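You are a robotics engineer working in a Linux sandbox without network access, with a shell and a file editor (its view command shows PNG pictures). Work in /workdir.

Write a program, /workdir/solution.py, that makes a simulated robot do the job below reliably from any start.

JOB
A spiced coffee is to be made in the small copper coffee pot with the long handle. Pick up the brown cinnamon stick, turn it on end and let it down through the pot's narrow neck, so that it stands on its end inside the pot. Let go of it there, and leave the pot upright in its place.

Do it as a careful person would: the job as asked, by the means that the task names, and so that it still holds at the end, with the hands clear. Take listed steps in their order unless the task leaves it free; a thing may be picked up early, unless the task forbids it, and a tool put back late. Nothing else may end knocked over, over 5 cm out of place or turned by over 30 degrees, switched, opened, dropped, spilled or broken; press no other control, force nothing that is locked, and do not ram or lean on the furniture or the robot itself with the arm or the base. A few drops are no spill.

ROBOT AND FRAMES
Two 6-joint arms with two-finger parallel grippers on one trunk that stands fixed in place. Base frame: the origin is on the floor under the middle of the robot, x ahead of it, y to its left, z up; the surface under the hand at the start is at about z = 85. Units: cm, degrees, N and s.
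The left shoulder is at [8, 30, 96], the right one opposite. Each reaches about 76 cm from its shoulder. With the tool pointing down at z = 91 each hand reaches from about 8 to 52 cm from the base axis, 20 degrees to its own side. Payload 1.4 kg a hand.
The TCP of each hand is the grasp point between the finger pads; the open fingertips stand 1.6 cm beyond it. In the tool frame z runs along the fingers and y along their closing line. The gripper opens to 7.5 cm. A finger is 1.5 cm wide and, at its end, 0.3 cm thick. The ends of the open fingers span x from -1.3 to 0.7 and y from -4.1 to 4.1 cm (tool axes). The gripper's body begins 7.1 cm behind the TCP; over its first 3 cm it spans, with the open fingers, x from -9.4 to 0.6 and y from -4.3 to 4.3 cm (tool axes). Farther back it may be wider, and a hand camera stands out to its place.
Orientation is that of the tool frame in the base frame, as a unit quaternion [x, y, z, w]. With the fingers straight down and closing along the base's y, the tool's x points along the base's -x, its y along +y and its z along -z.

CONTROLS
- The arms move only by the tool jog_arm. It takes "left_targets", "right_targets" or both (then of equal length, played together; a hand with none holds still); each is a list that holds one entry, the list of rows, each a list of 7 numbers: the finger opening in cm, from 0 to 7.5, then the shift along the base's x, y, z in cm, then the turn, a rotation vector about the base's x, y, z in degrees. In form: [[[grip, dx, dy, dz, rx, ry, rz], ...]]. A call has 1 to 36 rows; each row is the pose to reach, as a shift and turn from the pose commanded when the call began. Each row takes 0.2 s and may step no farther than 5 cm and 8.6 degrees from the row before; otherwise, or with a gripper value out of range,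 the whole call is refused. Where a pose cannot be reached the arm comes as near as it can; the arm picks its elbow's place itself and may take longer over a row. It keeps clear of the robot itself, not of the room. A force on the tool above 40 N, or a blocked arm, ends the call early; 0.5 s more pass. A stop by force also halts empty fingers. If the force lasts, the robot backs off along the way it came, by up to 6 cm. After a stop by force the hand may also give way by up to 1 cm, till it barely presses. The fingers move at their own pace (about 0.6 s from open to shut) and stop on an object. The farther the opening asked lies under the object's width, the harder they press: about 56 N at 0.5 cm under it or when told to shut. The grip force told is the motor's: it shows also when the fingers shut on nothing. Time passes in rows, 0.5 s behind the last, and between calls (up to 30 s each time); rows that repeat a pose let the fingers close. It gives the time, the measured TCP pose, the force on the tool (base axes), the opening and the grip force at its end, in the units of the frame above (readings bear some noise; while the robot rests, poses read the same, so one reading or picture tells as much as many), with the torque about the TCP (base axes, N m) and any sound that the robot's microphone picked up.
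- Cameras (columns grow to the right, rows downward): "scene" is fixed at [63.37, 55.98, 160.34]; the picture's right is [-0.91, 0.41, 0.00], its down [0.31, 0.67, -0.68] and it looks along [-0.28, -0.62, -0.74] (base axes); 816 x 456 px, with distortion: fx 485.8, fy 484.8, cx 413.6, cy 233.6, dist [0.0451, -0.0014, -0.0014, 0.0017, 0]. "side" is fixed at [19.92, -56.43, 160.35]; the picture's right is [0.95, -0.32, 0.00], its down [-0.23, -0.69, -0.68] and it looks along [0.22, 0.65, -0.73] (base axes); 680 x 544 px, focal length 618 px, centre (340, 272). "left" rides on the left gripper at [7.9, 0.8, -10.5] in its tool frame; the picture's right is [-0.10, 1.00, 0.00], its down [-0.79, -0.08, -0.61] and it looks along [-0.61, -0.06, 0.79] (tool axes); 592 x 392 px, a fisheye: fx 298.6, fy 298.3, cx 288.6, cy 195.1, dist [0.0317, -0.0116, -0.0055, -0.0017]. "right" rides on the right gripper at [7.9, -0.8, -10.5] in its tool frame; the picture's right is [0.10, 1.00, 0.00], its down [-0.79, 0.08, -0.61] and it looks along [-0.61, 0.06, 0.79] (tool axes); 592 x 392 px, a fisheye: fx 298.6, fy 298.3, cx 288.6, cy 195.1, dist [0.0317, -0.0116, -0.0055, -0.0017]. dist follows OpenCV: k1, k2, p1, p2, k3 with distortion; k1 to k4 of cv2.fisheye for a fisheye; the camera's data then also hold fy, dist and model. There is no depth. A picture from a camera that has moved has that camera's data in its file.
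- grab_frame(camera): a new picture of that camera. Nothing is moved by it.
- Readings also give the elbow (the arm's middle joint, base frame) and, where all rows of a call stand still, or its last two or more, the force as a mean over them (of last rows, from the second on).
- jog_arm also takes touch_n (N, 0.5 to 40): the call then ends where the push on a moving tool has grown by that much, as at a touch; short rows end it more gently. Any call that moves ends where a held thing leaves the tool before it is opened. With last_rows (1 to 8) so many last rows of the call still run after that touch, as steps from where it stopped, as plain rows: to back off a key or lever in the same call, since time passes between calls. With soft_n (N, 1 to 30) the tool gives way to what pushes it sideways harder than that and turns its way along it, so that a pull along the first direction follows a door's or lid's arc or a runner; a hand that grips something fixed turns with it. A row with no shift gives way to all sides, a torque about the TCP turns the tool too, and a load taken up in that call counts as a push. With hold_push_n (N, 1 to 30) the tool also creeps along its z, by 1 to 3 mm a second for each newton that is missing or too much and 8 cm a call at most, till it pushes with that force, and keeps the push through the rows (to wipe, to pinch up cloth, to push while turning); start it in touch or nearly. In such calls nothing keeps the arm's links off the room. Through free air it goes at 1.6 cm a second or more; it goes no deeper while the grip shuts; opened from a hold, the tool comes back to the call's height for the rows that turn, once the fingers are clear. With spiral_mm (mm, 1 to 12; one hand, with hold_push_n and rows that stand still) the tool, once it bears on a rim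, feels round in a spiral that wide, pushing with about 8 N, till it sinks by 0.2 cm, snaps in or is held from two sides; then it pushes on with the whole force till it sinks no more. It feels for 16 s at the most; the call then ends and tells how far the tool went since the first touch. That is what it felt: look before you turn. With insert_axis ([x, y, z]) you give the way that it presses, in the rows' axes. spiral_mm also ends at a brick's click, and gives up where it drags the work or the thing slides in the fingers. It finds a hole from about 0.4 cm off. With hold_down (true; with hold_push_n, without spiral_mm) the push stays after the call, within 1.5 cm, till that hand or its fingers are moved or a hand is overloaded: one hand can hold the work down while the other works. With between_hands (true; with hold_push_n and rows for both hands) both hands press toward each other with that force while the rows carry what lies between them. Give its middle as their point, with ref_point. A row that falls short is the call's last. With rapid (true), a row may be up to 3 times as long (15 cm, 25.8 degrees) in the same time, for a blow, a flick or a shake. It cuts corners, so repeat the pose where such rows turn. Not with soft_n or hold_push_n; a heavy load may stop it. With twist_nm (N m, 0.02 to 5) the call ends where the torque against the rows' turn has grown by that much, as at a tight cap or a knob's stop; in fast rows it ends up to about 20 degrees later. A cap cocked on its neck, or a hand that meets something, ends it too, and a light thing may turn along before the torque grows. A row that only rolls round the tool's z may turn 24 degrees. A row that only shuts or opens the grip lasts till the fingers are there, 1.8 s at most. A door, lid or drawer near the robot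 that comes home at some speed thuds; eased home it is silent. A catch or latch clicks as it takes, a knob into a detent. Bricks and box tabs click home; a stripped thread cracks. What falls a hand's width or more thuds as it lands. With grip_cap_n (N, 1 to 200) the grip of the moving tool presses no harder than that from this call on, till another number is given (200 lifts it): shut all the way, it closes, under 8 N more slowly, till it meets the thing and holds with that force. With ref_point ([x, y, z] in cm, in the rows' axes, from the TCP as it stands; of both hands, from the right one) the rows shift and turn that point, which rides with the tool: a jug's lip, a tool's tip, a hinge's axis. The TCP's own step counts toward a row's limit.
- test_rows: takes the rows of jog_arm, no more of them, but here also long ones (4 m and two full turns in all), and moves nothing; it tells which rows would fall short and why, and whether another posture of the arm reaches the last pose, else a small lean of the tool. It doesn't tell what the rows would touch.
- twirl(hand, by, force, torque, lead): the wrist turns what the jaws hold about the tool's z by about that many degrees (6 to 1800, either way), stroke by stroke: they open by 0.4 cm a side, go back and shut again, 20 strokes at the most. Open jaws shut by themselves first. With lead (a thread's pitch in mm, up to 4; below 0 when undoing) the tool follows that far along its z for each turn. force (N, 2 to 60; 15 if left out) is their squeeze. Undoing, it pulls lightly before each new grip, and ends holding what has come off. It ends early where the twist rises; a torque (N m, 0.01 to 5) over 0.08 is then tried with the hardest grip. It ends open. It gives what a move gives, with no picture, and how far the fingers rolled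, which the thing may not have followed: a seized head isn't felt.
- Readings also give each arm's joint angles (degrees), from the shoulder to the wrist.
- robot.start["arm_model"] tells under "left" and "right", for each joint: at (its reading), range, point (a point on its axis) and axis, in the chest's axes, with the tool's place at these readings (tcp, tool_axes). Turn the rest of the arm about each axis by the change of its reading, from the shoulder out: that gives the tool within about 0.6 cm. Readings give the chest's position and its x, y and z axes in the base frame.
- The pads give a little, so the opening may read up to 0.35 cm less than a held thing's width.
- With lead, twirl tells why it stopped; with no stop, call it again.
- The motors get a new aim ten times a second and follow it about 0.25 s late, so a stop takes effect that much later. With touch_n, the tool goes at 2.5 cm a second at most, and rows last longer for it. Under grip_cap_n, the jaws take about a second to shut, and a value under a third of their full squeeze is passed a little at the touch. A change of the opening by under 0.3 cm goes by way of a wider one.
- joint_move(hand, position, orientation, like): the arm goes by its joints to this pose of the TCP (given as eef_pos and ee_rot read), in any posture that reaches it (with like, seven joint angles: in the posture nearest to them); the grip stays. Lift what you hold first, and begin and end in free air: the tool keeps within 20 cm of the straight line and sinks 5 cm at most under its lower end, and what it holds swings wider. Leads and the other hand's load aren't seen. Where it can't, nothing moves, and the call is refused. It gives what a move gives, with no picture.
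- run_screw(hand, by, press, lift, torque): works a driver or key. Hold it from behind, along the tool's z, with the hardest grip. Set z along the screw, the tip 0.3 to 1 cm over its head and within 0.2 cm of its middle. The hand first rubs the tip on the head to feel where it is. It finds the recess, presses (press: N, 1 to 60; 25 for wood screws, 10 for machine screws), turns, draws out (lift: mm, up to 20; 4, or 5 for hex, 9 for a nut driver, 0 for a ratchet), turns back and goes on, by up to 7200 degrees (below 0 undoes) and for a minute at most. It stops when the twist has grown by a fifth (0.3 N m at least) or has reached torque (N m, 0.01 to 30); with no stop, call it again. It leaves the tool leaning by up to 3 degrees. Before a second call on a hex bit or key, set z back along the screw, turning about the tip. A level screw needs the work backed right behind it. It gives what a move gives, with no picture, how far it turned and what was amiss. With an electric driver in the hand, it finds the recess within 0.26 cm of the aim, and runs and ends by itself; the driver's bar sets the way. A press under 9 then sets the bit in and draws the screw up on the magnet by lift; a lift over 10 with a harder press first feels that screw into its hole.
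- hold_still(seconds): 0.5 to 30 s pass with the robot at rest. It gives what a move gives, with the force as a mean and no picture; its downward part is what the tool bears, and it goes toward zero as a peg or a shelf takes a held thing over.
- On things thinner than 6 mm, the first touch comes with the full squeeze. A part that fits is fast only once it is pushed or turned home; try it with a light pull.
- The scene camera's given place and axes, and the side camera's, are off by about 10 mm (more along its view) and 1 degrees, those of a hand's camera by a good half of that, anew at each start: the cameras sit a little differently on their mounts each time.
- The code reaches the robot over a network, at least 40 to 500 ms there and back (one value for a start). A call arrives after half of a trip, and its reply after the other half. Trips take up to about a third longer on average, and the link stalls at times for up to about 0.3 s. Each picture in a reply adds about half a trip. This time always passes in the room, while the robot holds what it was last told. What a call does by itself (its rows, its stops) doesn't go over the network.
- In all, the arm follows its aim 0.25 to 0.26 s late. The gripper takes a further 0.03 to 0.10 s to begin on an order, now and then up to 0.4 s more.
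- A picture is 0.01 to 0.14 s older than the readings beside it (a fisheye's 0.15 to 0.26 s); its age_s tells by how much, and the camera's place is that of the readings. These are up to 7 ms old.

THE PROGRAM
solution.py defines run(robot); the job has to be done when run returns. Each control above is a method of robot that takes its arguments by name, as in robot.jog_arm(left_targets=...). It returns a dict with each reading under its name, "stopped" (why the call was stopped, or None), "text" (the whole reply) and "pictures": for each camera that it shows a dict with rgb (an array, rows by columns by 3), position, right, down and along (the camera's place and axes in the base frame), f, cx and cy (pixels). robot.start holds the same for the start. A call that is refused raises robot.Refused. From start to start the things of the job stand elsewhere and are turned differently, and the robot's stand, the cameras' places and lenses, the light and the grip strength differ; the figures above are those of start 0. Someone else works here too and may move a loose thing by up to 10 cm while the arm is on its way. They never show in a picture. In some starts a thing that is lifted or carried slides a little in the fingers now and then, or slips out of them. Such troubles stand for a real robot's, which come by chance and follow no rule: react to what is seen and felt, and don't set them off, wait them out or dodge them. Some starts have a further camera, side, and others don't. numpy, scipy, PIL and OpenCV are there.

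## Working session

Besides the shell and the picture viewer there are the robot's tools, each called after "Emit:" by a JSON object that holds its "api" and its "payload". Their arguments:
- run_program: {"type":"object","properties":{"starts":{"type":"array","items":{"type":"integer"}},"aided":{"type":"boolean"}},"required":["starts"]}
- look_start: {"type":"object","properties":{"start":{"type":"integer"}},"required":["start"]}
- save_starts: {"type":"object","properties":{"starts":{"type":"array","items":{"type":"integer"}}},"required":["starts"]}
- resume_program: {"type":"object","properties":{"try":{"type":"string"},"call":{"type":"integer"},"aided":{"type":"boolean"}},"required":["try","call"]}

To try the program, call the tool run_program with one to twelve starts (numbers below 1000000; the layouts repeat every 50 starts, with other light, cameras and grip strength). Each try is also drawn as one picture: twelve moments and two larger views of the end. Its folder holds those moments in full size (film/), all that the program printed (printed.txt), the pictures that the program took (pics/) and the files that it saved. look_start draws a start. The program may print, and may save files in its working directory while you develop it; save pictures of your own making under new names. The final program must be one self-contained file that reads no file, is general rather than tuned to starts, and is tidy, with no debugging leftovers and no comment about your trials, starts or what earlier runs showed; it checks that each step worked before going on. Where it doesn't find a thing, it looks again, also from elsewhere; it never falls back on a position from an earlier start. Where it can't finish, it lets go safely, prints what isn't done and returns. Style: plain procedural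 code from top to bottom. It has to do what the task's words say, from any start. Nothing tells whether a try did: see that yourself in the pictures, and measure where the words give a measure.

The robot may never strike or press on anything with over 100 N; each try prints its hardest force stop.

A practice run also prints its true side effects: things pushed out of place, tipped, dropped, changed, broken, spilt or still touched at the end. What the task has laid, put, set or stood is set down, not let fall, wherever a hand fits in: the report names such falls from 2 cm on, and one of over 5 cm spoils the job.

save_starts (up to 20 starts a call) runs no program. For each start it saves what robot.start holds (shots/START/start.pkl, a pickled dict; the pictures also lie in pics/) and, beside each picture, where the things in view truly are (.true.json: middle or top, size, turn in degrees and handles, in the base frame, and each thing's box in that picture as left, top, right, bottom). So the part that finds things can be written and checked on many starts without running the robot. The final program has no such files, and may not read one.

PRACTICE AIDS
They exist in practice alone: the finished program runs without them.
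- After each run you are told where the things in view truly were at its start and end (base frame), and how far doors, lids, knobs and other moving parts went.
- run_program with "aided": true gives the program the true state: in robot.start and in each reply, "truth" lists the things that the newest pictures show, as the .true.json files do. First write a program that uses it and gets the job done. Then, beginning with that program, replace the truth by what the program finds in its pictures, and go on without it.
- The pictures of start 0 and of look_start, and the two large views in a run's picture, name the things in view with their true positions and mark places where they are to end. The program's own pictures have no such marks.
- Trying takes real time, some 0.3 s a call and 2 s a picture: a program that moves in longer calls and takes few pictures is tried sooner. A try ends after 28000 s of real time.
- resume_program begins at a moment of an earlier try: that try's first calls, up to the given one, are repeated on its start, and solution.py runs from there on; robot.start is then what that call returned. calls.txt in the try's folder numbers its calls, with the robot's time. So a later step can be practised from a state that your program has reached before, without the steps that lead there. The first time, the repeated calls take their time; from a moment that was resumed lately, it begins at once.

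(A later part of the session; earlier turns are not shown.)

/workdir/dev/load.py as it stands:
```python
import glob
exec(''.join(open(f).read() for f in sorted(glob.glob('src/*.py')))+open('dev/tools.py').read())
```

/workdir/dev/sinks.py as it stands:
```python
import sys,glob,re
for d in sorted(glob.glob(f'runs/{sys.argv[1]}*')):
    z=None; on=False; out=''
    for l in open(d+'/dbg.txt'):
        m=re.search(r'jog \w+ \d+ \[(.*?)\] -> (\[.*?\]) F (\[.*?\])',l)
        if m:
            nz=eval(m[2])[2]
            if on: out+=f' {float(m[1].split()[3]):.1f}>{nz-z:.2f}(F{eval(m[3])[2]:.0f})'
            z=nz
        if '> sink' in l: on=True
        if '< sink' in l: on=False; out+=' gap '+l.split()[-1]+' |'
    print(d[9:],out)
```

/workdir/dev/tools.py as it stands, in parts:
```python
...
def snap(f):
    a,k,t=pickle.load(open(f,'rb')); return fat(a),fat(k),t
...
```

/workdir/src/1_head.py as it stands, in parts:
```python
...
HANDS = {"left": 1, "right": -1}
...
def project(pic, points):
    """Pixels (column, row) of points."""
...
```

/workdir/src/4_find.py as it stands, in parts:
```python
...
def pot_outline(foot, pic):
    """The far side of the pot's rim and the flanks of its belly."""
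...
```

```bash
cd /workdir && python3 dev/sum.py 017 | cut -c1-400; grep "REAL\|find_held_stick" runs/017*/dbg.txt | sed 's/  */ /g' | cut -c6-140 | head -50
```

```text
017_start150 1327.4s   0  INJECT {'noside': False} 50.0 -1.5 | LEND r[0] s50 c[6] | [40]  pick_up ('the fingers did not get hold of the stick') | LEND r[0] s50 c[7] | [83]  pick_up ('the fingers did not get hold of the stick') | LEND r[0] s50 c[6] | [129]  pick_up ('the fingers did not get hold of the stick') | LEND r[0] s50 c[7] | [175]  pick_up ('the fingers did not get hold of the stick') | LEN
017_start152 260.6s   0  INJECT {'noside': True} 15.0 -1.5 | Lrelay r[0, 0] s0 c[0, 9] | LEND r[0] s15 c[9] | o | REL z90.0 off1.0 lean10 | [98] POT [-0.4  0.   0. ] tilt 0 | o => z89.4 lean10
017_start165 142.8s   0  INJECT {'noside': True} 20.0 -3.0 | LEND r[0] s20 c[8] | o | REL z89.4 off0.5 lean9 | o => z89.2 lean19
017_start168 142.6s   0  INJECT {'noside': True} 20.0 -3.0 | REND r[-12] s20 c[7] | o | REL z89.4 off0.3 lean9 | o => z89.2 lean20
017_start169 627.4s   0  INJECT {'noside': False} 20.0 -3.0 | Lrelay r[0, 0] s-15 c[0, 4] | REND r[0] s20 c[3] | o | [98]nosight | o | [105]nosight | o | [112]nosight | o | [119]nosight | [119]  stand_in_pot ('the stick could not be brought over the pot') | REND r[2] s20 c[3] | o | [182]nosight | o | [189]nosight | o | [196]nosight | o | [203]nosight | [203]  stand_in_pot ('the stick could not be 
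017_start172 226.4s   0  INJECT {'noside': True} 15.0 -1.5 | Lrelay r[0, 0] s-15 c[0, 10] | LEND r[0] s15 c[10] | o | REL z89.9 off0.9 lean9 | o => z89.3 lean14
017_start175 226.5s   0  INJECT {'noside': True} 20.0 -3.0 | Lrelay r[0, 0] s-45 c[2, 10] | REND r[10] s20 c[5] | o | REL z89.3 off0.7 lean12 | o => z89.2 lean17
017_start176 1179.7s   0  INJECT {'noside': False} 45.0 -3.0 | REND r[0] s45 c[2] | [41]  pick_up ('the fingers did not get hold of the stick') | REND r[0] s45 c[2] | [85]  pick_up ('the fingers did not get hold of the stick') | REND r[0] s45 c[2] | [129]  pick_up ('the fingers did not get hold of the stick') | REND r[0] s45 c[2] | [173]  pick_up ('the fingers did not get hold of the stick') | REN
017_start152/dbg.txt: 194.2 81 REAL {middle=[0.96 0. 1.43] along=[0.97 0. 0.26]} [4.82 0. 2.48]
017_start152/dbg.txt: 204.8 86 < find_held_stick {middle=[ 0.96 -0.01 1.46] along=[0.97 0. 0.25]}
017_start152/dbg.txt: 211.4 88 < find_held_stick {middle=[ 1.09 -0.01 1.65] along=[ 0.96 -0.01 0.29]}
017_start165/dbg.txt: 89.8 43 REAL {middle=[ 2.29 -0. 2.31] along=[ 0.93 -0. 0.36]} [ 6.02 -0. 3.74]
017_start165/dbg.txt: 97.2 47 < find_held_stick {middle=[ 2.36 -0.07 2.39] along=[ 0.93 -0.02 0.35]}
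017_start165/dbg.txt: 102.4 49 < find_held_stick {middle=[ 2.36 -0.08 2.74] along=[ 0.9 -0.03 0.45]}
017_start168/dbg.txt: 96.1 42 REAL {middle=[ 2.41 -0. 2.2 ] along=[ 0.94 -0. 0.35]} [ 6.15 -0. 3.61]
017_start168/dbg.txt: 103.8 46 < find_held_stick {middle=[2.41 0.08 2.5 ] along=[0.95 0.03 0.32]}
017_start168/dbg.txt: 110.2 48 < find_held_stick {middle=[2.37 0.08 2.65] along=[0.94 0.02 0.35]}
017_start169/dbg.txt: 186.7 90 REAL {middle=[2.44 0. 2.22] along=[0.94 0. 0.35]} [6.19 0. 3.63]
017_start169/dbg.txt: 196.6 96 < find_held_stick {middle=[2.46 0.09 2.28] along=[0.94 0.04 0.33]}
017_start169/dbg.txt: 206.4 103 < find_held_stick {middle=[2.53 0.09 2.32] along=[0.95 0.04 0.32]}
017_start169/dbg.txt: 216.0 110 < find_held_stick {middle=[2.53 0.08 2.32] along=[0.95 0.04 0.32]}
017_start169/dbg.txt: 225.8 117 < find_held_stick {middle=[2.53 0.08 2.31] along=[0.94 0.04 0.33]}
017_start169/dbg.txt: 368.1 174 REAL {middle=[ 2.46 -0. 2.25] along=[ 0.94 -0. 0.35]} [ 6.21 -0. 3.64]
017_start169/dbg.txt: 378.1 180 < find_held_stick {middle=[ 2.44 -0.09 2.26] along=[ 0.95 -0.05 0.32]}
017_start169/dbg.txt: 388.0 187 < find_held_stick {middle=[ 2.54 -0.1 2.28] along=[ 0.94 -0.05 0.33]}
017_start169/dbg.txt: 397.8 194 < find_held_stick {middle=[ 2.54 -0.09 2.29] along=[ 0.94 -0.04 0.33]}
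017_start169/dbg.txt: 407.6 201 < find_held_stick {middle=[ 2.54 -0.08 2.29] along=[ 0.94 -0.04 0.33]}
017_start169/dbg.txt: 548.6 258 REAL {middle=[2.43 0. 2.24] along=[ 0.94 -0. 0.35]} [6.18 0. 3.64]
017_start169/dbg.txt: 558.5 264 < find_held_stick {middle=[2.44 0.06 2.28] along=[0.95 0.03 0.32]}
017_start169/dbg.txt: 568.3 271 < find_held_stick {middle=[2.49 0.06 2.27] along=[0.94 0.03 0.33]}
017_start169/dbg.txt: 578.2 278 < find_held_stick {middle=[2.49 0.05 2.28] along=[0.94 0.03 0.33]}
017_start169/dbg.txt: 588.0 285 < find_held_stick {middle=[2.48 0.05 2.28] along=[0.94 0.03 0.33]}
017_start172/dbg.txt: 171.4 80 REAL {middle=[1.19 0. 1.52] along=[ 0.97 -0. 0.26]} [5.06 0. 2.55]
017_start172/dbg.txt: 178.2 84 < find_held_stick {middle=[ 1.24 -0.03 1.67] along=[0.98 0.01 0.21]}
017_start172/dbg.txt: 184.8 86 < find_held_stick {middle=[ 1.15 -0.07 1.65] along=[0.97 0.02 0.24]}
017_start175/dbg.txt: 171.6 82 REAL {middle=[2.09 0. 2.38] along=[0.93 0. 0.36]} [5.82 0. 3.81]
017_start175/dbg.txt: 180.8 87 < find_held_stick {middle=[ 2.11 -0.08 2.4 ] along=[ 0.94 -0.01 0.34]}
017_start175/dbg.txt: 186.3 89 < find_held_stick {middle=[ 2.1 -0.06 2.59] along=[ 0.93 -0.01 0.38]}
```

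```bash
cd /workdir && python3 dev/sinks.py 017 | cut -c1-170; cat > dev/t7.py <<'E'
exec(open('dev/load.py').read())
ims=[]
for f in ['runs/017_start169/snap_098_sight_pot.pkl',sorted(glob.glob('runs/017_start169/snap_*_sight_pot.pkl'))[-1]]:
    (rig,p),k,t=snap(f); im=np.ascontiguousarray(p['rgb'][...,::-1].astype(np.uint8))
    for u in project(p,pot_outline(rig['pot']['foot'],p)[0]).reshape(-1,2): cv2.circle(im,tuple(int(v) for v in u),1,(0,255,0),-1)
    ims.append(im)
cv2.imwrite('pics/a.png',np.hstack(ims))
for n in range(0,30,3):
    s=pickle.load(open(f'shots/{n}/start.pkl','rb')); print([(round(s['pictures'][h]['f']),round(s['pictures'][h]['cy']),s['pictures'][h]['rgb'].shape[:2]) for h in HANDS])
E
python3 dev/t7.py
```

```text
start150  -2.2>-0.07(F10) gap 2.29 | -2.3>-0.01(F11) gap 2.49 | -2.4>-0.14(F15) gap 2.57 | -2.3>0.07(F16) gap 2.63 | -2.2>0.08(F9) gap 2.47 | -2.3>0.00(F15) gap 2.62 | -2
start152  -2.0>-2.10(F0) gap -0.09 | -1.2>-1.16(F2) gap 0.02 | -1.6>-1.14(F-0) -0.5>-0.22(F1) -0.3>-0.31(F2) gap -0.02 | -1.2>-0.53(F1) -0.7>-0.09(F4) -0.6>-0.05(F3) -0.5
start165  -1.4>-1.16(F1) -0.2>0.00(F2) -0.2>-0.01(F2) -0.2>-0.01(F3) gap 0.23 | -1.7>-0.59(F2) -1.1>-0.89(F1) -0.2>-0.28(F0) gap -0.06 |
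start168  -2.0>-1.88(F3) -0.2>-0.03(F3) -0.2>0.00(F4) -0.2>-0.02(F4) gap 0.12 | -1.3>-1.39(F2) gap -0.12 |
start169  -1.7>-1.52(F1) -0.2>-0.01(F3) -0.2>-0.02(F3) gap 0.10 | -1.7>-1.42(F0) -0.2>-0.16(F1) gap 0.07 | -1.9>-1.72(F2) -0.2>-0.01(F3) -0.2>-0.02(F3) -0.2>0.00(F3) gap 
start172  -2.1>-2.09(F0) gap -0.01 | -2.1>-1.78(F0) -0.4>-0.40(F0) gap -0.04 | -1.4>-1.18(F2) -0.3>-0.24(F1) gap 0.05 | -1.2>-0.67(F2) -0.6>-0.08(F3) -0.5>-0.04(F4) -0.5>
start175  -2.2>-2.10(F1) gap 0.06 | -1.7>-0.45(F1) -1.3>-1.29(F1) gap -0.04 | -1.5>-1.19(F1) -0.3>0.00(F1) -0.3>-0.02(F2) -0.3>-0.01(F4) gap 0.26 | -1.5>-0.20(F0) -1.3>-1
start176  -1.6>-0.02(F8) -1.6>0.01(F12) gap 1.71 | -1.7>-0.05(F6) -1.6>0.08(F10) gap 1.84 | -1.7>-0.05(F6) -1.6>0.02(F10) gap 1.76 | -1.7>-0.02(F8) -1.7>0.00(F11) gap 1.7
[(299, 195, (392, 592)), (299, 195, (392, 592))]
[(299, 195, (392, 592)), (299, 195, (392, 592))]
[(299, 195, (392, 592)), (299, 195, (392, 592))]
[(299, 195, (392, 592)), (299, 195, (392, 592))]
[(299, 195, (392, 592)), (299, 195, (392, 592))]
[(299, 195, (392, 592)), (299, 195, (392, 592))]
[(299, 195, (392, 592)), (299, 195, (392, 592))]
[(299, 195, (392, 592)), (299, 195, (392, 592))]
[(299, 195, (392, 592)), (299, 195, (392, 592))]
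[(299, 195, (392, 592)), (299, 195, (392, 592))]
```

View /workdir/pics/a.png

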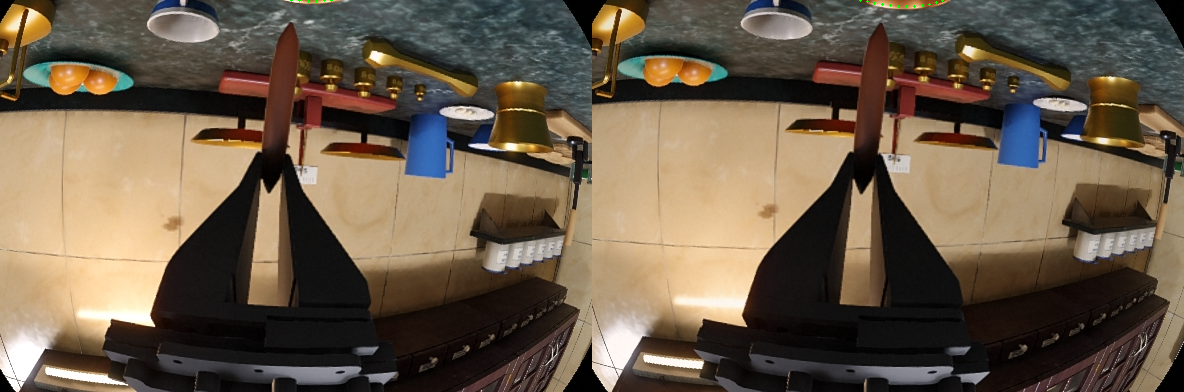

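```bash
cd /workdir && cat build.sh && cat dev/ed.py && wc -l src/*.py && cat src/1_head.py src/2_chart.py src/3_fit.py
```

```text
#!/bin/sh
cd /workdir
cat src/*.py > solution.py
if [ "$1" != final ]; then cat dev/log.py >> solution.py; fi
python3 -m py_compile solution.py && wc -l solution.py
def sub(f,a,b):
    f='/workdir/src/'+f+'.py'; s=open(f).read(); assert s.count(a)==1,(f,a,s.count(a)); open(f,'w').write(s.replace(a,b))
def between(f,a,b,new):
    f='/workdir/src/'+f+'.py'; s=open(f).read(); i=s.index(a); j=s.index(b,i) if b else len(s); open(f,'w').write(s[:i]+new+s[j:])
  153 src/1_head.py
   96 src/2_chart.py
   58 src/3_fit.py
  223 src/4_find.py
   54 src/5_arm.py
  137 src/6_plan.py
  162 src/7_move.py
  274 src/8_steps.py
 1157 total
"""Stands the cinnamon stick on its end inside the copper coffee pot.

The cameras and the arms are off by more than the pot's neck allows, so every picture is first
placed by the pattern of the counter top. The stick is gripped near one end with the hand at a
slant, which lets the fingertips follow it into the pot's mouth. Where it lies badly for that
grip, it is first laid down at a better spot. Units: cm and degrees, base frame.
"""
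import itertools

import cv2
import numpy as np
from scipy import ndimage
from scipy.optimize import least_squares
from scipy.spatial.transform import Rotation

HANDS = {"left": 1, "right": -1}
UP = np.array([0.0, 0.0, 1.0])
TABLE = 85.0
TALLEST = 12  # height taken for things whose top is not seen
OVERHANG = 2  # how far a thing may stand out beyond its foot

STICK_HALF, STICK_RADIUS = 4.0, 0.6
RIM_HEIGHT, RIM_RADIUS, NECK_HEIGHT, POT_FLOOR = 6.7, 2.8, 5.0, 0.45

OPEN = 7.5
JOINTS = [0, 1, 3, 4, 5, 6]  # the third of the seven joint readings is a dummy
MOST_LAG = 3.0  # how far a joint is aimed past its goal to overcome friction
FINGERTIP = np.array([0.0, 0.0, 1.6])
# The hand with its camera, as balls in the tool frame: x, y, z, radius.
HAND_BALLS = np.array(
    [[x, side * y, z, r] for side in (1, -1) for x, y, z, r in [
        (0, 1.6, 1, 0.6), (-0.8, 1.6, -0.7, 1.2), (-0.8, 2.4, -3.5, 1.5), (-3.3, 2.4, -3.8, 1.4),
        (-1, 3.5, -7.2, 1.8), (-4.5, 3.5, -7, 1.8), (-7.8, 3.3, -7.2, 1.8)]]
    + [[-7.8, 0, -7.8, 1.8], [-4.4, 0, -10, 3.5], [-4.4, 0, -14, 3.5], [-4.4, 0, -18, 3.5],
       [2, 0, -11.7, 1.2], [5, 0, -11.7, 1.3], [8.8, 0, -11.7, 2.4]])

END_SLANT, END_SHIFT = 30.0, -2.2  # the grip for the pot: the hand's slant, and its place from the stick's middle
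HOVER = RIM_HEIGHT + 2.2  # height of the stick's end before it is let down
LEAN = 5.0  # the stick's lean in the pot, which steepens the fingers

# High poses of the left hand: x, y, z, yaw, pitch.
WALL_LOOKOUTS = [(34, 27, 112, -10, 60), (36, 24, 110, -20, 66), (34, 30, 114, 0, 55)]
LOOKOUTS = [(55, 16, 105, -16, 38), (38, 17, 106, -22, 22), (36, 30, 103, 0, 12)]
FURTHER_LOOKOUTS = [[(48, 3, 104, -35, 30), (46, 32, 106, 8, 30)], [(60, 26, 103, -30, 40), (31, 20, 103, -35, 15)]]
PARKED = (32, 30, 112, -35, 40)

# The chart is the counter top seen from straight above: rows run along x, columns along y.
CELL = 0.125
CORNER = np.array([26.0, -60.0, TABLE])
GRID = CORNER + CELL * np.dstack([*np.indices((512, 928)), np.zeros((512, 928))])


# ---------------------------------------------------------------- geometry

def length(v):
    return np.linalg.norm(v, axis=-1)


def unit(v):
    v = np.asarray(v, float)
    return v / (length(v)[..., None] + 1e-12)


def turn(vector):
    """Rotation matrix of a rotation vector in degrees."""
    return Rotation.from_rotvec(vector, degrees=True).as_matrix()


def turn_vector(matrix):
    return Rotation.from_matrix(matrix).as_rotvec(degrees=True)


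def apply(matrices, vectors):
    return np.einsum("...ij,...j->...i", matrices, vectors)


def heading(degrees):
    """Level unit vector at this angle from the base's x."""
    a = np.radians(degrees)
    return np.stack([np.cos(a), np.sin(a), 0 * a], -1)


def bearing(v):
    return np.degrees(np.arctan2(v[..., 1], v[..., 0]))


def facing(yaw, pitch):
    """Tool axes with the fingers raised by pitch from straight down toward yaw, the camera trailing."""
    return turn(np.multiply.outer(yaw, UP)) @ turn(np.multiply.outer(180.0 - pitch, [0, 1, 0]))


def choices(*values):
    """Every combination of the values, as one flat array for each."""
    return [a.ravel() for a in np.meshgrid(*values, indexing="ij")]


# ---------------------------------------------------------------- cameras

def prepare(picture):
    """Adds the camera's pose ("at", "axes") to a picture; "read" keeps the pose as it was told."""
    pic = dict(picture)
    pic["at"] = np.array(pic["position"], float)
    pic["axes"] = Rotation.from_matrix(np.transpose([pic["right"], pic["down"], pic["along"]])).as_matrix()
    pic["read"] = pic["at"], pic["axes"]
    pic["rgb"] = np.asarray(pic["rgb"], np.float32)
    return pic


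def project(pic, points):
    """Pixels (column, row) of points."""
    c = (points - pic["at"]) @ pic["axes"]
    k = pic.get("dist", np.zeros(5))
    if pic.get("model") == "fisheye":
        r = length(c[..., :2]) + 1e-9
        t = np.minimum(np.arctan2(r, c[..., 2]), 1.35)
        u = c[..., :2] * (t * np.polyval([k[3], k[2], k[1], k[0], 1], t * t) / r)[..., None]
    else:
        x, y = np.moveaxis(np.clip(c[..., :2] / np.maximum(c[..., 2:], 1e-3), -1.3, 1.3), -1, 0)
        r2 = x * x + y * y
        gain = np.polyval([k[4], k[1], k[0], 1], r2)
        u = np.stack([x * gain + 2 * k[2] * x * y + k[3] * (r2 + 2 * x * x),
                      y * gain + 2 * k[3] * x * y + k[2] * (r2 + 2 * y * y)], -1)
    return u * [pic["f"], pic.get("fy", pic["f"])] + [pic["cx"], pic["cy"]]


def sample(image, pixels):
    """Values of a one-channel image at pixels; NaN outside it."""
    return ndimage.map_coordinates(image, [pixels[..., 1], pixels[..., 0]], order=1, cval=np.nan)


def blur(image, sigma):
    return cv2.GaussianBlur(image, (0, 0), sigma)


def on_table(pic, rays):
    """Where rays, given in the camera's axes, meet the counter top."""
    d = rays @ pic["axes"].T
    return pic["at"] + d * (TABLE - pic["at"][2]) / np.minimum(d[..., 2:], -1e-3)


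def from_above(pic, image, height=0.0):
    """The image laid flat on the chart at a height, and its pixels per cell (0 where unseen)."""
    u = project(pic, GRID[1::4, 1::4] + [CELL / 2, CELL / 2, height]).astype(np.float32)
    u = cv2.resize(u, GRID.shape[1::-1], interpolation=cv2.INTER_LINEAR)
    a, b = np.gradient(u, axis=(0, 1))
    area = np.abs(a[..., 0] * b[..., 1] - a[..., 1] * b[..., 0])
    detail = area / np.sqrt((a * a + b * b).sum(-1) - area + 1e-9)
    sharp = cv2.remap(image, u, None, cv2.INTER_LINEAR)
    soft = cv2.remap(blur(image, 1.2), u, None, cv2.INTER_LINEAR)
    seen = ((u > 2) & (u < np.array(image.shape[::-1]) - 3)).all(-1)
    return np.where(detail > 1.6, soft, sharp), np.minimum(detail, 1.2) * seen


# ---------------------------------------------------------------- placing pictures by the counter's pattern

def pattern(pic):
    """The fine pattern that a picture shows on the chart, with each cell's weight."""
    grey, detail = from_above(pic, np.log(pic["rgb"][..., 1:].mean(-1) + 8))
    usable = cv2.erode((detail > 0.17).astype(np.float32), np.ones((7, 7)))
    fine = blur(grey, 0.8) - blur(grey, 3)
    return usable * fine / np.sqrt(blur(fine * fine, 4) + 0.02 ** 2), usable * detail


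def match(a, b, reach, half=14, most=300):
    """Pairs of points where patches of pattern a are found again in pattern b."""
    shared = cv2.blur(((a[1] > 0) & (b[1] > 0)).astype(np.float32), (2 * half, 2 * half))
    lively = cv2.blur(np.abs(a[0]), (2 * half, 2 * half))
    edge = half + 1
    spots = np.argwhere(((shared > 0.8) & (lively > 0.4))[edge:-edge:half, edge:-edge:half]) * half + edge
    spots = spots[np.argsort(-a[1][tuple(spots.T)] * np.random.default_rng(0).random(len(spots)))[:most]]
    pairs = []
    for i, j in spots:
        i0, j0 = max(i - half - reach, 0), max(j - half - reach, 0)
        s = cv2.matchTemplate(b[0][i0:i + edge + reach, j0:j + edge + reach],
                              a[0][i - half:i + edge, j - half:j + edge], cv2.TM_CCORR_NORMED)
        _, best, _, (v, u) = cv2.minMaxLoc(s)
        if best > 0.5 and 0 < u < s.shape[0] - 1 and 0 < v < s.shape[1] - 1:
            du = (s[u + 1, v] - s[u - 1, v]) / (4 * best - 2 * s[u + 1, v] - 2 * s[u - 1, v] + 1e-6)
            dv = (s[u, v + 1] - s[u, v - 1]) / (4 * best - 2 * s[u, v + 1] - 2 * s[u, v - 1] + 1e-6)
            pairs.append([[i, j, 0], [i0 + half + u + du, j0 + half + v + dv, 0]])
    pairs = CORNER + CELL * np.reshape(pairs, (-1, 2, 3))
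    if len(pairs) >= 14:
        found, good = cv2.findHomography(pairs[:, 0, :2], pairs[:, 1, :2], cv2.RANSAC, 0.2)
        if found is not None and good.sum() >= 14:
            return pairs[good.ravel() > 0]
    return pairs[:0]


def adjust(pics, links):
    """Corrects the cameras' poses till matched points coincide.

    A link is (i, j, pairs) between two pictures, or (i, None, pairs) to the chart.
    """
    def carried(points, old, new):
        return on_table(new, (points - old["at"]) @ old["axes"])

    before = [dict(pic) for pic in pics]
    spread = np.repeat([[1.0, 3.0] if p.get("model") == "fisheye" else [1.2, 1.0] for p in pics], 3, axis=1)

    def misfit(x):
        for pic, change in zip(pics, x.reshape(-1, 6) * spread):
            pic["at"], pic["axes"] = pic["read"][0] + change[:3], turn(change[3:]) @ pic["read"][1]
        gaps = []
        for i, j, pairs in links:
            points = carried(pairs[:, 0], before[i], pics[i])
            gaps.append((points if j is None else carried(points, pics[j], before[j])) - pairs[:, 1])
        return np.concatenate([x, np.concatenate(gaps)[:, :2].ravel() / 0.1])

    misfit(least_squares(misfit, np.zeros(6 * len(pics)), max_nfev=20).x)


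def bare_counter(pics, patterns, i, j):
    """Cells where two pictures from unlike directions agree, as they do only on the counter itself."""
    a, b = patterns[i][0], patterns[j][0]
    rays = [(GRID - pics[k]["at"]) / (pics[k]["at"][2] - TABLE) for k in (i, j)]
    alike = blur(a * b, 6) > 0.6 * np.sqrt(blur(a * a, 6) * blur(b * b, 6)) + 0.03
    return alike & (length(rays[0] - rays[1]) > 0.4)


def make_chart(pics):
    """Fits pictures to each other and merges what they show of the bare counter."""
    couples = list(itertools.combinations(range(len(pics)), 2))
    for reach in (52, 28, 8):
        patterns = [pattern(pic) for pic in pics]
        adjust(pics, [(i, j, match(patterns[i], patterns[j], reach, most=150)) for i, j in couples])
    patterns = [pattern(pic) for pic in pics]
    agreements = {couple: bare_counter(pics, patterns, *couple) for couple in couples}
    for i, pic in enumerate(pics):
        agreed = np.any([cells for couple, cells in agreements.items() if i in couple], axis=0)
        agreed &= from_above(pic, warmth(pic))[0] < 0.65
        pic["bare"] = cv2.morphologyEx(agreed.astype(np.uint8), cv2.MORPH_OPEN, np.ones((13, 13)))
    labels, _ = ndimage.label(sum(pic["bare"] for pic in pics))
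    counter = labels == 1 + np.argmax(np.bincount(labels.ravel(), minlength=2)[1:])
    for pic in pics:
        pic["bare"] = (pic["bare"] * counter).astype(np.float32)
    weights = [pic["bare"] * own[1] ** 2 for pic, own in zip(pics, patterns)]
    return sum(w * own[0] for w, own in zip(weights, patterns)) / (sum(weights) + 1e-6), sum(weights)


def place_on_chart(pic, chart):
    """Corrects a picture's camera pose; tells whether enough of the counter was recognised."""
    for reach in (48, 8):
        pairs = match(pattern(pic), chart, reach)
        if not len(pairs):
            return False
        adjust([pic], [(0, None, pairs)])
    return len(pairs) >= 25


# ---------------------------------------------------------------- finding things

def colours(pic):
    """Logarithms of red, green and blue: their differences depend little on the light."""
    return np.moveaxis(np.log(blur(pic["rgb"], 0.6) + 8), -1, 0)


def brownness(pic):
    """High on the stick and the pot's handle, low on the counter, the fingers and bare metal."""
    r, g, b = colours(pic)
    return (r - g - (g - b - 0.5).clip(0)).clip(-0.05)


def warmth(pic):
    """High on all of the pot, low on the counter and the fingers."""
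    r, _, b = colours(pic)
    return (r - b).clip(-0.1, 1.3)


def fit_outline(views, outline, guess, spread, reaches):
    """Fits a shape to the edges where images fall off from inside the shape to outside.

    views holds (picture, image, least step) triples. outline(x, picture) gives lines of points on
    the shape's edge and a point inside for each. Returns x and the share of the edge that was seen.
    """
    guess = x = np.array(guess, float)
    for reach in reaches:
        marks = []
        for pic, image, least in views:
            edge, inside = outline(x, pic)
            u = project(pic, edge)
            normal = unit(np.gradient(u, axis=-2)[..., ::-1] * [1, -1])
            normal *= np.sign(((u - project(pic, inside)) * normal).sum(-1, keepdims=True))
            u, normal = u.reshape(-1, 2), normal.reshape(-1, 2)
            far = max(reach * pic["f"] / length(edge - pic["at"]).mean(), 2.0)
            offsets = np.arange(-far - 1.5, far + 1.6, 0.25)
            profile = sample(image, u[:, None] + offsets[:, None] * normal[:, None])
            step = np.nan_to_num(profile[:, :-12] - profile[:, 12:])
            offsets = offsets[6:-6]
            best = np.argmax(step * np.exp(-0.5 * (offsets / far) ** 2), axis=1)
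            weight = np.clip(step[np.arange(len(u)), best] / least - 0.5, 0, 1)
            marks.append((pic, u + offsets[best, None] * normal, normal, weight))

        def gaps(y):
            return np.concatenate([((project(pic, outline(y, pic)[0]).reshape(-1, 2) - u) * normal).sum(-1)
                                   for pic, u, normal, _ in marks])

        weights = np.concatenate([mark[3] for mark in marks])
        scale = max(1.0, np.average(np.abs(gaps(x)), weights=weights + 1e-9) / 2)

        def misfit(y):
            gap = gaps(y) / scale
            return np.concatenate([(y - guess) / spread, weights * np.sign(gap) * np.sqrt(np.log1p(gap ** 2))])

        x = least_squares(misfit, x, x_scale=spread, max_nfev=25).x
    return x, np.mean((weights > 0.3) & (np.abs(gaps(x)) < 2))
```

```bash
cd /workdir && cat src/4_find.py src/5_arm.py
```

```text
def finger_outline(x, _):
    """Edges of the wide open fingertips in the tool frame, shifted and turned by x."""
    back = np.linspace(0.25, 2.8, 16)
    edge, inside = [], []
    for side in (1, -1):
        inner = np.c_[-0.47 - 0.8 * back, side * (OPEN / 2 + 0 * back), 1.6 - back]
        outer = np.c_[0.6 + 0 * back, side * (OPEN / 2 + 0.27 + 0.18 * back), 1.6 - back]
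        end = np.c_[0.6 + 0 * back, side * (OPEN / 2 + 0.09 + 0.04 * back), 1.6 + 0 * back]
        edge += [inner, outer, end]
        inside += [outer, inner, end - UP]
    return np.array([edge, inside]) @ turn(x[3:]).T + x[:3]


def stick_outline(middle, along, pic):
    """Both flanks and both points of the spindle-shaped stick."""
    s = np.r_[-3.7:-2.7:4j, -2.2:2.2:8j, 2.7:3.7:4j][:, None]
    radius = STICK_RADIUS * np.interp(np.abs(s), [0, 1.8, 2.7, 3.3, 4], [1, 0.97, 0.85, 0.62, 0.15])
    across = unit(np.cross(along, middle - pic["at"]))
    axis = middle + s * along
    ends = [middle + end * (STICK_HALF - 0.05) * along + 0.015 * s * across for end in (1, -1)]
    return (np.array([axis + radius * across, axis - radius * across, *ends]),
            np.array([axis, axis, 0 * axis + middle, 0 * axis + middle]))


def pot_outline(foot, pic):
    """The far side of the pot's rim and the flanks of its belly."""
    eye = pic["at"] - foot
    rim = foot + RIM_HEIGHT * UP
    arcs = rim + RIM_RADIUS * heading(bearing(eye) + np.linspace(80, 280, 24).reshape(3, 8))
    height = np.linspace(0.8, 3.6, 8)
    radius = 3.2 - 0.18 * height
    angle = np.degrees(np.arccos(np.clip((radius - 0.18 * (eye[2] - height)) / length(eye[:2]), -0.7, 0.7)))
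    axis = foot + height[:, None] * UP
    flanks = [axis + radius[:, None] * heading(bearing(eye) + side * angle) for side in (1, -1)]
    return np.array([*arcs, *flanks]), np.array([*(0 * arcs + rim), axis, axis])


def handle_line(foot, angle):
    """Points along the pot's handle, from the neck out."""
    out = np.linspace(3, 13, 11)[:, None]
    return foot + out * heading(angle) + (4.6 + 0.44 * out) * UP


def coarse_chart(pic, image, height):
    """The image laid flat at a height, in cells twice as wide as the chart's; NaN where unseen."""
    flat, detail = from_above(pic, image, height)
    return np.where(detail > 0.1, blur(flat, 1.5), np.nan)[::2, ::2]


def around(flat, offsets):
    """For each cell of a coarse chart, the values at these offsets from it."""
    padded = np.pad(flat, 24, constant_values=np.nan)
    starts = 24 + np.rint(np.array(offsets)[:, :2] / (2 * CELL)).astype(int)
    return np.array([padded[i:i + flat.shape[0], j:j + flat.shape[1]] for i, j in starts])


def peaks(score, count):
    """Cells of the highest local maxima."""
    cells = np.argwhere((score == ndimage.maximum_filter(score, 21)) & (score > 0))
    return cells[np.argsort(-score[tuple(cells.T)])[:count]]


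def covered(pic, points):
    """Mask of the pixels that the hull of these points covers."""
    mask = np.zeros(pic["rgb"].shape[:2], np.uint8)
    if ((points - pic["at"]) @ pic["axes"][:, 2]).min() > 1:
        cv2.fillConvexPoly(mask, cv2.convexHull(np.rint(project(pic, points)).astype(np.int32)), 1)
    return mask > 0


def covered_by_belly(pic, foot):
    ring = foot + 3.3 * heading(np.arange(0, 360, 20))
    return covered(pic, np.r_[ring, ring + RIM_HEIGHT * UP])


def brownness_beside_pot(pic, pot):
    """Brownness, with NaN on the pot and on its handle, which looks like the stick."""
    handle = handle_line(pot["foot"], pot["handle"])[:, None] + 1.1 * np.r_[np.eye(3), -np.eye(3)]
    return np.where(covered_by_belly(pic, pot["foot"]) | covered(pic, handle.reshape(-1, 3)), np.nan, brownness(pic))


def find_handle(pics, foot):
    """The direction in which the handle stands out from the pot."""
    angles = np.arange(0, 360, 2.0)
    lines = np.array([handle_line(foot, angle)[3:-1] for angle in angles])
    score = np.zeros(len(angles))
    for pic in pics:
        wood = sample(np.where(covered_by_belly(pic, foot), 0, brownness(pic)), project(pic, lines))
        wood = np.nan_to_num(wood).clip(0, 0.5)
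        score += (wood - np.minimum(np.roll(wood, 12, 0), np.roll(wood, -12, 0))).clip(0).mean(1)
    return angles[np.argmax(ndimage.gaussian_filter1d(score, 1, mode="wrap"))]


def find_pot(pics):
    """The upright pot's foot and its handle's direction, or None. Two pictures must show its mouth."""
    votes = []
    for pic in pics:
        r, g, b = colours(pic)
        flat = coarse_chart(pic, np.minimum(r - g, 0.3 + 2 * (g - b)), RIM_HEIGHT)
        mouth = np.sort(around(flat, 1.7 * heading(np.arange(0, 360, 45))), axis=0)[1:6].mean(0)
        beside = np.sort(around(flat, 3.7 * heading(np.arange(0, 360, 30))), axis=0)[5]
        votes.append(np.nan_to_num(mouth - np.maximum(beside, 0.25)).clip(0, 0.5))
    best, best_score = None, 0
    for i, j in peaks(sum(votes), 4):
        views = [(pic, warmth(pic), 0.25) for pic, vote in zip(pics, votes) if vote[i, j] > 0.12]
        if len(views) >= 2:
            xy, share = fit_outline(views, lambda x, pic: pot_outline(np.r_[x, TABLE], pic),
                                    GRID[2 * i, 2 * j, :2], [1, 1], (1.0, 0.6, 0.3, 0.2))
            if share > 0.6 and share * sum(votes)[i, j] > best_score:
                best, best_score = np.r_[xy, TABLE], share * sum(votes)[i, j]
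    return None if best is None else {"foot": best, "handle": find_handle(pics, best)}


def find_lying_stick(pics, pot, near=None):
    """The middle and direction of the stick on the counter, or None.

    Two pictures must show it at the same spot; one will do where it is expected near a point.
    """
    angles = np.arange(0, 180, 7.5)
    images = [brownness_beside_pot(pic, pot) for pic in pics]
    votes = []
    for pic, image in zip(pics, images):
        flat = np.nan_to_num(coarse_chart(pic, np.nan_to_num(image), STICK_RADIUS)).clip(0)
        scores = []
        for angle in angles:
            along, across = heading(angle), heading(angle + 90)
            core = np.linspace(-2.8, 2.8, 7)[:, None] * along
            beside = [around(flat, core[::2] + side * across).mean(0) for side in (1.8, -1.8)]
            beyond = around(flat, [5.2 * along, -5.2 * along])
            scores.append(np.sort(around(flat, core), axis=0)[1:4].mean(0) - np.max([*beside, *beyond], axis=0))
        votes.append(np.tanh(np.nan_to_num(scores).clip(0) / 0.35))
    total = sum(votes)
    if near is not None:
        total = total * (length(GRID[::2, ::2] - near) < 3)
    for i, j in peaks(total.max(0), 4):
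        k = total[:, i, j].argmax()
        views = [(pic, image, 0.1) for pic, image, vote in zip(pics, images, votes) if vote[k, i, j] > 0.53]
        if len(views) >= (2 if near is None else 1):
            x, share = fit_outline(
                views, lambda x, pic: stick_outline(np.r_[x[:2], TABLE + STICK_RADIUS], heading(x[2]), pic),
                [*GRID[2 * i, 2 * j, :2], angles[k]], [1, 1, 8], (1.0, 0.5, 0.25, 0.15))
            if share > 0.6:
                return {"middle": np.r_[x[:2], TABLE + STICK_RADIUS], "along": heading(x[2])}
    return None


def find_held_stick(pics, pot, tool, held):
    """The stick in the tool frame, looked for about where it was; None if the first picture lacks it.

    It may have slid along itself or swung about the line that the fingers close on.
    """
    position, axes = tool
    pinch = held["middle"] + held["along"] * ((FINGERTIP - held["middle"]) @ held["along"])
    deeper = np.cross([0, 1, 0], held["along"])

    def moved(x):
        along = turn(x[1] * np.array([0, 1, 0]) + x[2] * deeper) @ held["along"]
        start = pinch + x[3] * deeper + [0, x[4], 0]
        return {"middle": start + along * ((held["middle"] - pinch) @ held["along"] + x[0]), "along": along}

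    def outline(x, pic):
        stick = moved(x)
        return [lines[:3] for lines in stick_outline(position + axes @ stick["middle"], axes @ stick["along"], pic)]

    def contrast(x, pic, image):
        edge, inside = outline(x, pic)
        step = 0.35 * unit(edge - inside)
        inner, outer = sample(image, project(pic, np.array([edge - step, edge + step])))
        return np.nan_to_num(inner - outer)[:, 6:].clip(-0.3, 0.3).mean()

    images = [brownness(pics[0])] + [brownness_beside_pot(pic, pot) for pic in pics[1:]]
    guesses = np.array([[slide, swing, 0, 0, 0] for slide in np.arange(-2, 2.1, 0.25) for swing in range(-36, 61, 4)])
    scores = np.array([[contrast(x, pic, image) for pic, image in zip(pics, images)] for x in guesses])
    best = np.argmax(scores.clip(0.03).sum(1) - 0.02 * length(guesses[:, :2] / [1, 15]))
    if scores[best, 0] < 0.05:
        return None
    views = [(pic, image, 0.1) for pic, image, score in zip(pics, images, scores[best]) if score >= 0.05]
    return moved(fit_outline(views, outline, guesses[best], [0.5, 4, 2, 0.15, 0.1], (0.4, 0.25, 0.15))[0])


def find_standing_stick(pics, pot):
    """Tells whether two pictures show the stick rising through the pot's neck, dull against the copper."""
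    foot = pot["foot"]
    radii, lower, upper = choices([0.4, 1.2, 2.2], np.arange(0, 360, 45), np.arange(0, 360, 10))
    ends = np.tile(foot + POT_FLOOR * UP + radii[:, None] * heading(lower), (2, 1))
    along = unit(foot + NECK_HEIGHT * UP + np.r_[1.55 * heading(upper), 0.7 * heading(upper)] - ends)
    sticks = ends[:, None] + np.arange(1, 7.1, 0.5)[:, None] * along[:, None]
    spots = np.transpose(choices(np.arange(-2.1, 2.2, 0.3), np.arange(-2.1, 2.2, 0.3), [0]))
    mouth = foot + RIM_HEIGHT * UP + spots[length(spots) < 2.2]
    contrasts = []
    for pic in pics:
        u = project(pic, mouth)
        r, g, b = (sample(channel, u) for channel in colours(pic))
        seen = (r - g > 0.15) & (min(cv2.minAreaRect(u.astype(np.float32))[1]) > 10)
        gaps = length(project(pic, sticks)[:, :, None] - u[seen]).min(1) * length(mouth[0] - pic["at"]) / pic["f"]
        on, off, copper = gaps < 0.5, gaps > 0.75, (r - b)[seen]
        contrast = off @ copper / off.sum(1).clip(1) - on @ copper / on.sum(1).clip(1)
        contrasts.append(contrast * (np.minimum(on.sum(1), off.sum(1)) > 0.1 * len(mouth)))
    return np.sort(contrasts, axis=0)[-2].max() > 0.42


def map_obstacles(pics, pot, stick):
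    """Distance to the other things on the counter, in 1 cm cubes, and to the bare counter's border.

    A point is free where some camera sees bare counter behind it.
    """
    floor = GRID[::8, ::8]
    levels = np.arange(26)
    free = np.zeros((*floor.shape[:2], len(levels)), bool)
    for pic in pics:
        rays = (floor[:, :, None] + levels[:, None] * UP - pic["at"]) @ pic["axes"]
        behind = (on_table(pic, rays) - CORNER) / CELL
        free |= sample(pic["bare"], behind[..., 1::-1]) > 0.5
    free[length(floor - pot["foot"]) < 5.5] = True
    line = stick["middle"] + np.arange(-3.5, 4)[:, None] * stick["along"]
    free[length(floor[:, :, None] - line).min(-1) < 2.5] = True
    bare = free[..., 0].copy()
    free[(np.cumsum(bare, axis=0) < 3) & bare.any(0)] = True
    free[..., TALLEST:] = True
    free[ndimage.distance_transform_edt(free[..., :3].all(-1)) > OVERHANG] = True
    return ndimage.distance_transform_edt(free) - 0.5, ndimage.distance_transform_edt(np.pad(bare, 1))[1:-1, 1:-1]


# ---------------------------------------------------------------- arm kinematics

def read_arm(start, hand):
    """The arm's model in the base frame, with the wrist's sideways joint set straight."""
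    model = start["arm_model"][hand]
    chest, origin = np.array(start["chest axes"], float), np.array(start["chest position"], float)
    arm = {"at": np.array(model["at"])[JOINTS], "range": np.array(model["range"])[JOINTS],
           "point": np.array(model["point"])[JOINTS] @ chest + origin,
           "axis": unit(np.array(model["axis"])[JOINTS] @ chest)}
    straighten, pivot = turn(arm["axis"][4] * (90 - arm["at"][4])), arm["point"][4]
    arm["at"][4] = 90
    arm["point"][5] = pivot + straighten @ (arm["point"][5] - pivot)
    arm["axis"][5] = straighten @ arm["axis"][5]
    arm["wrist"] = arm["point"][5] + arm["axis"][5] * ((pivot - arm["point"][5]) @ arm["axis"][5])
    arm["tcp"] = pivot + straighten @ (model["tcp"] @ chest + origin - pivot)
    arm["tool"] = straighten @ Rotation.from_matrix((model["tool_axes"] @ chest).T).as_matrix()
    return arm


def forward(arm, q):
    """Tool position and axes for one or many sets of joint angles."""
    position, axes = arm["tcp"], arm["tool"]
    for i in range(5, -1, -1):
        rotation = turn(np.multiply.outer(q[..., i] - arm["at"][i], arm["axis"][i]))
        position, axes = arm["point"][i] + apply(rotation, position - arm["point"][i]), rotation @ axes
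    return position, axes


def inverse(arm, positions, axes):
    """Joint angles for many tool poses, and their least margin to a joint's end (below 0: out of reach)."""
    base, hinge = arm["point"][0], arm["axis"][1]
    out = unit(np.cross(hinge, UP))
    change = axes @ arm["tool"].T
    wrist = positions + change @ (arm["wrist"] - arm["tcp"]) - base
    yaw = bearing(wrist) - bearing(out)
    frame = Rotation.from_matrix(np.c_[arm["axis"][4], hinge, np.cross(arm["axis"][4], hinge)]).as_matrix()
    rest = frame.T @ turn(-yaw[:, None] * UP) @ change @ frame
    pitch = np.arctan2(rest[:, 0, 2], rest[:, 2, 2])
    sideways = -np.arcsin(rest[:, 1, 2].clip(-1, 1))
    roll = np.arctan2(rest[:, 1, 0], rest[:, 1, 1]) * np.sign(arm["axis"][5] @ frame[:, 2])

    # In the arm's own upright plane, points are complex numbers: outward + i * upward.
    shoulder, elbow, knuckle, centre = (np.r_[arm["point"][1:4], [arm["wrist"]]] - base) @ (out + 1j * UP)
    upper, fore = elbow - shoulder, knuckle - elbow
    span = length(wrist[:, :2]) + 1j * wrist[:, 2] - (centre - knuckle) * np.exp(-1j * pitch) - shoulder
    cosine = (abs(upper) ** 2 + abs(span) ** 2 - abs(fore) ** 2) / (2 * abs(upper) * abs(span))
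    new_upper = abs(upper) * np.exp(1j * (np.angle(span) + np.arccos(cosine.clip(-1, 1))))
    first, second = np.angle(upper / new_upper), np.angle(fore / (span - new_upper))
    q = arm["at"] + np.c_[yaw * np.sign(arm["axis"][0][2]),
                          np.degrees(np.c_[first, second - first, pitch - second, sideways, roll])]
    margin = np.minimum(q - arm["range"][:, 0], arm["range"][:, 1] - q).min(1)
    return q, np.minimum(margin, 5 * (abs(upper) + abs(fore) - abs(span)))
```

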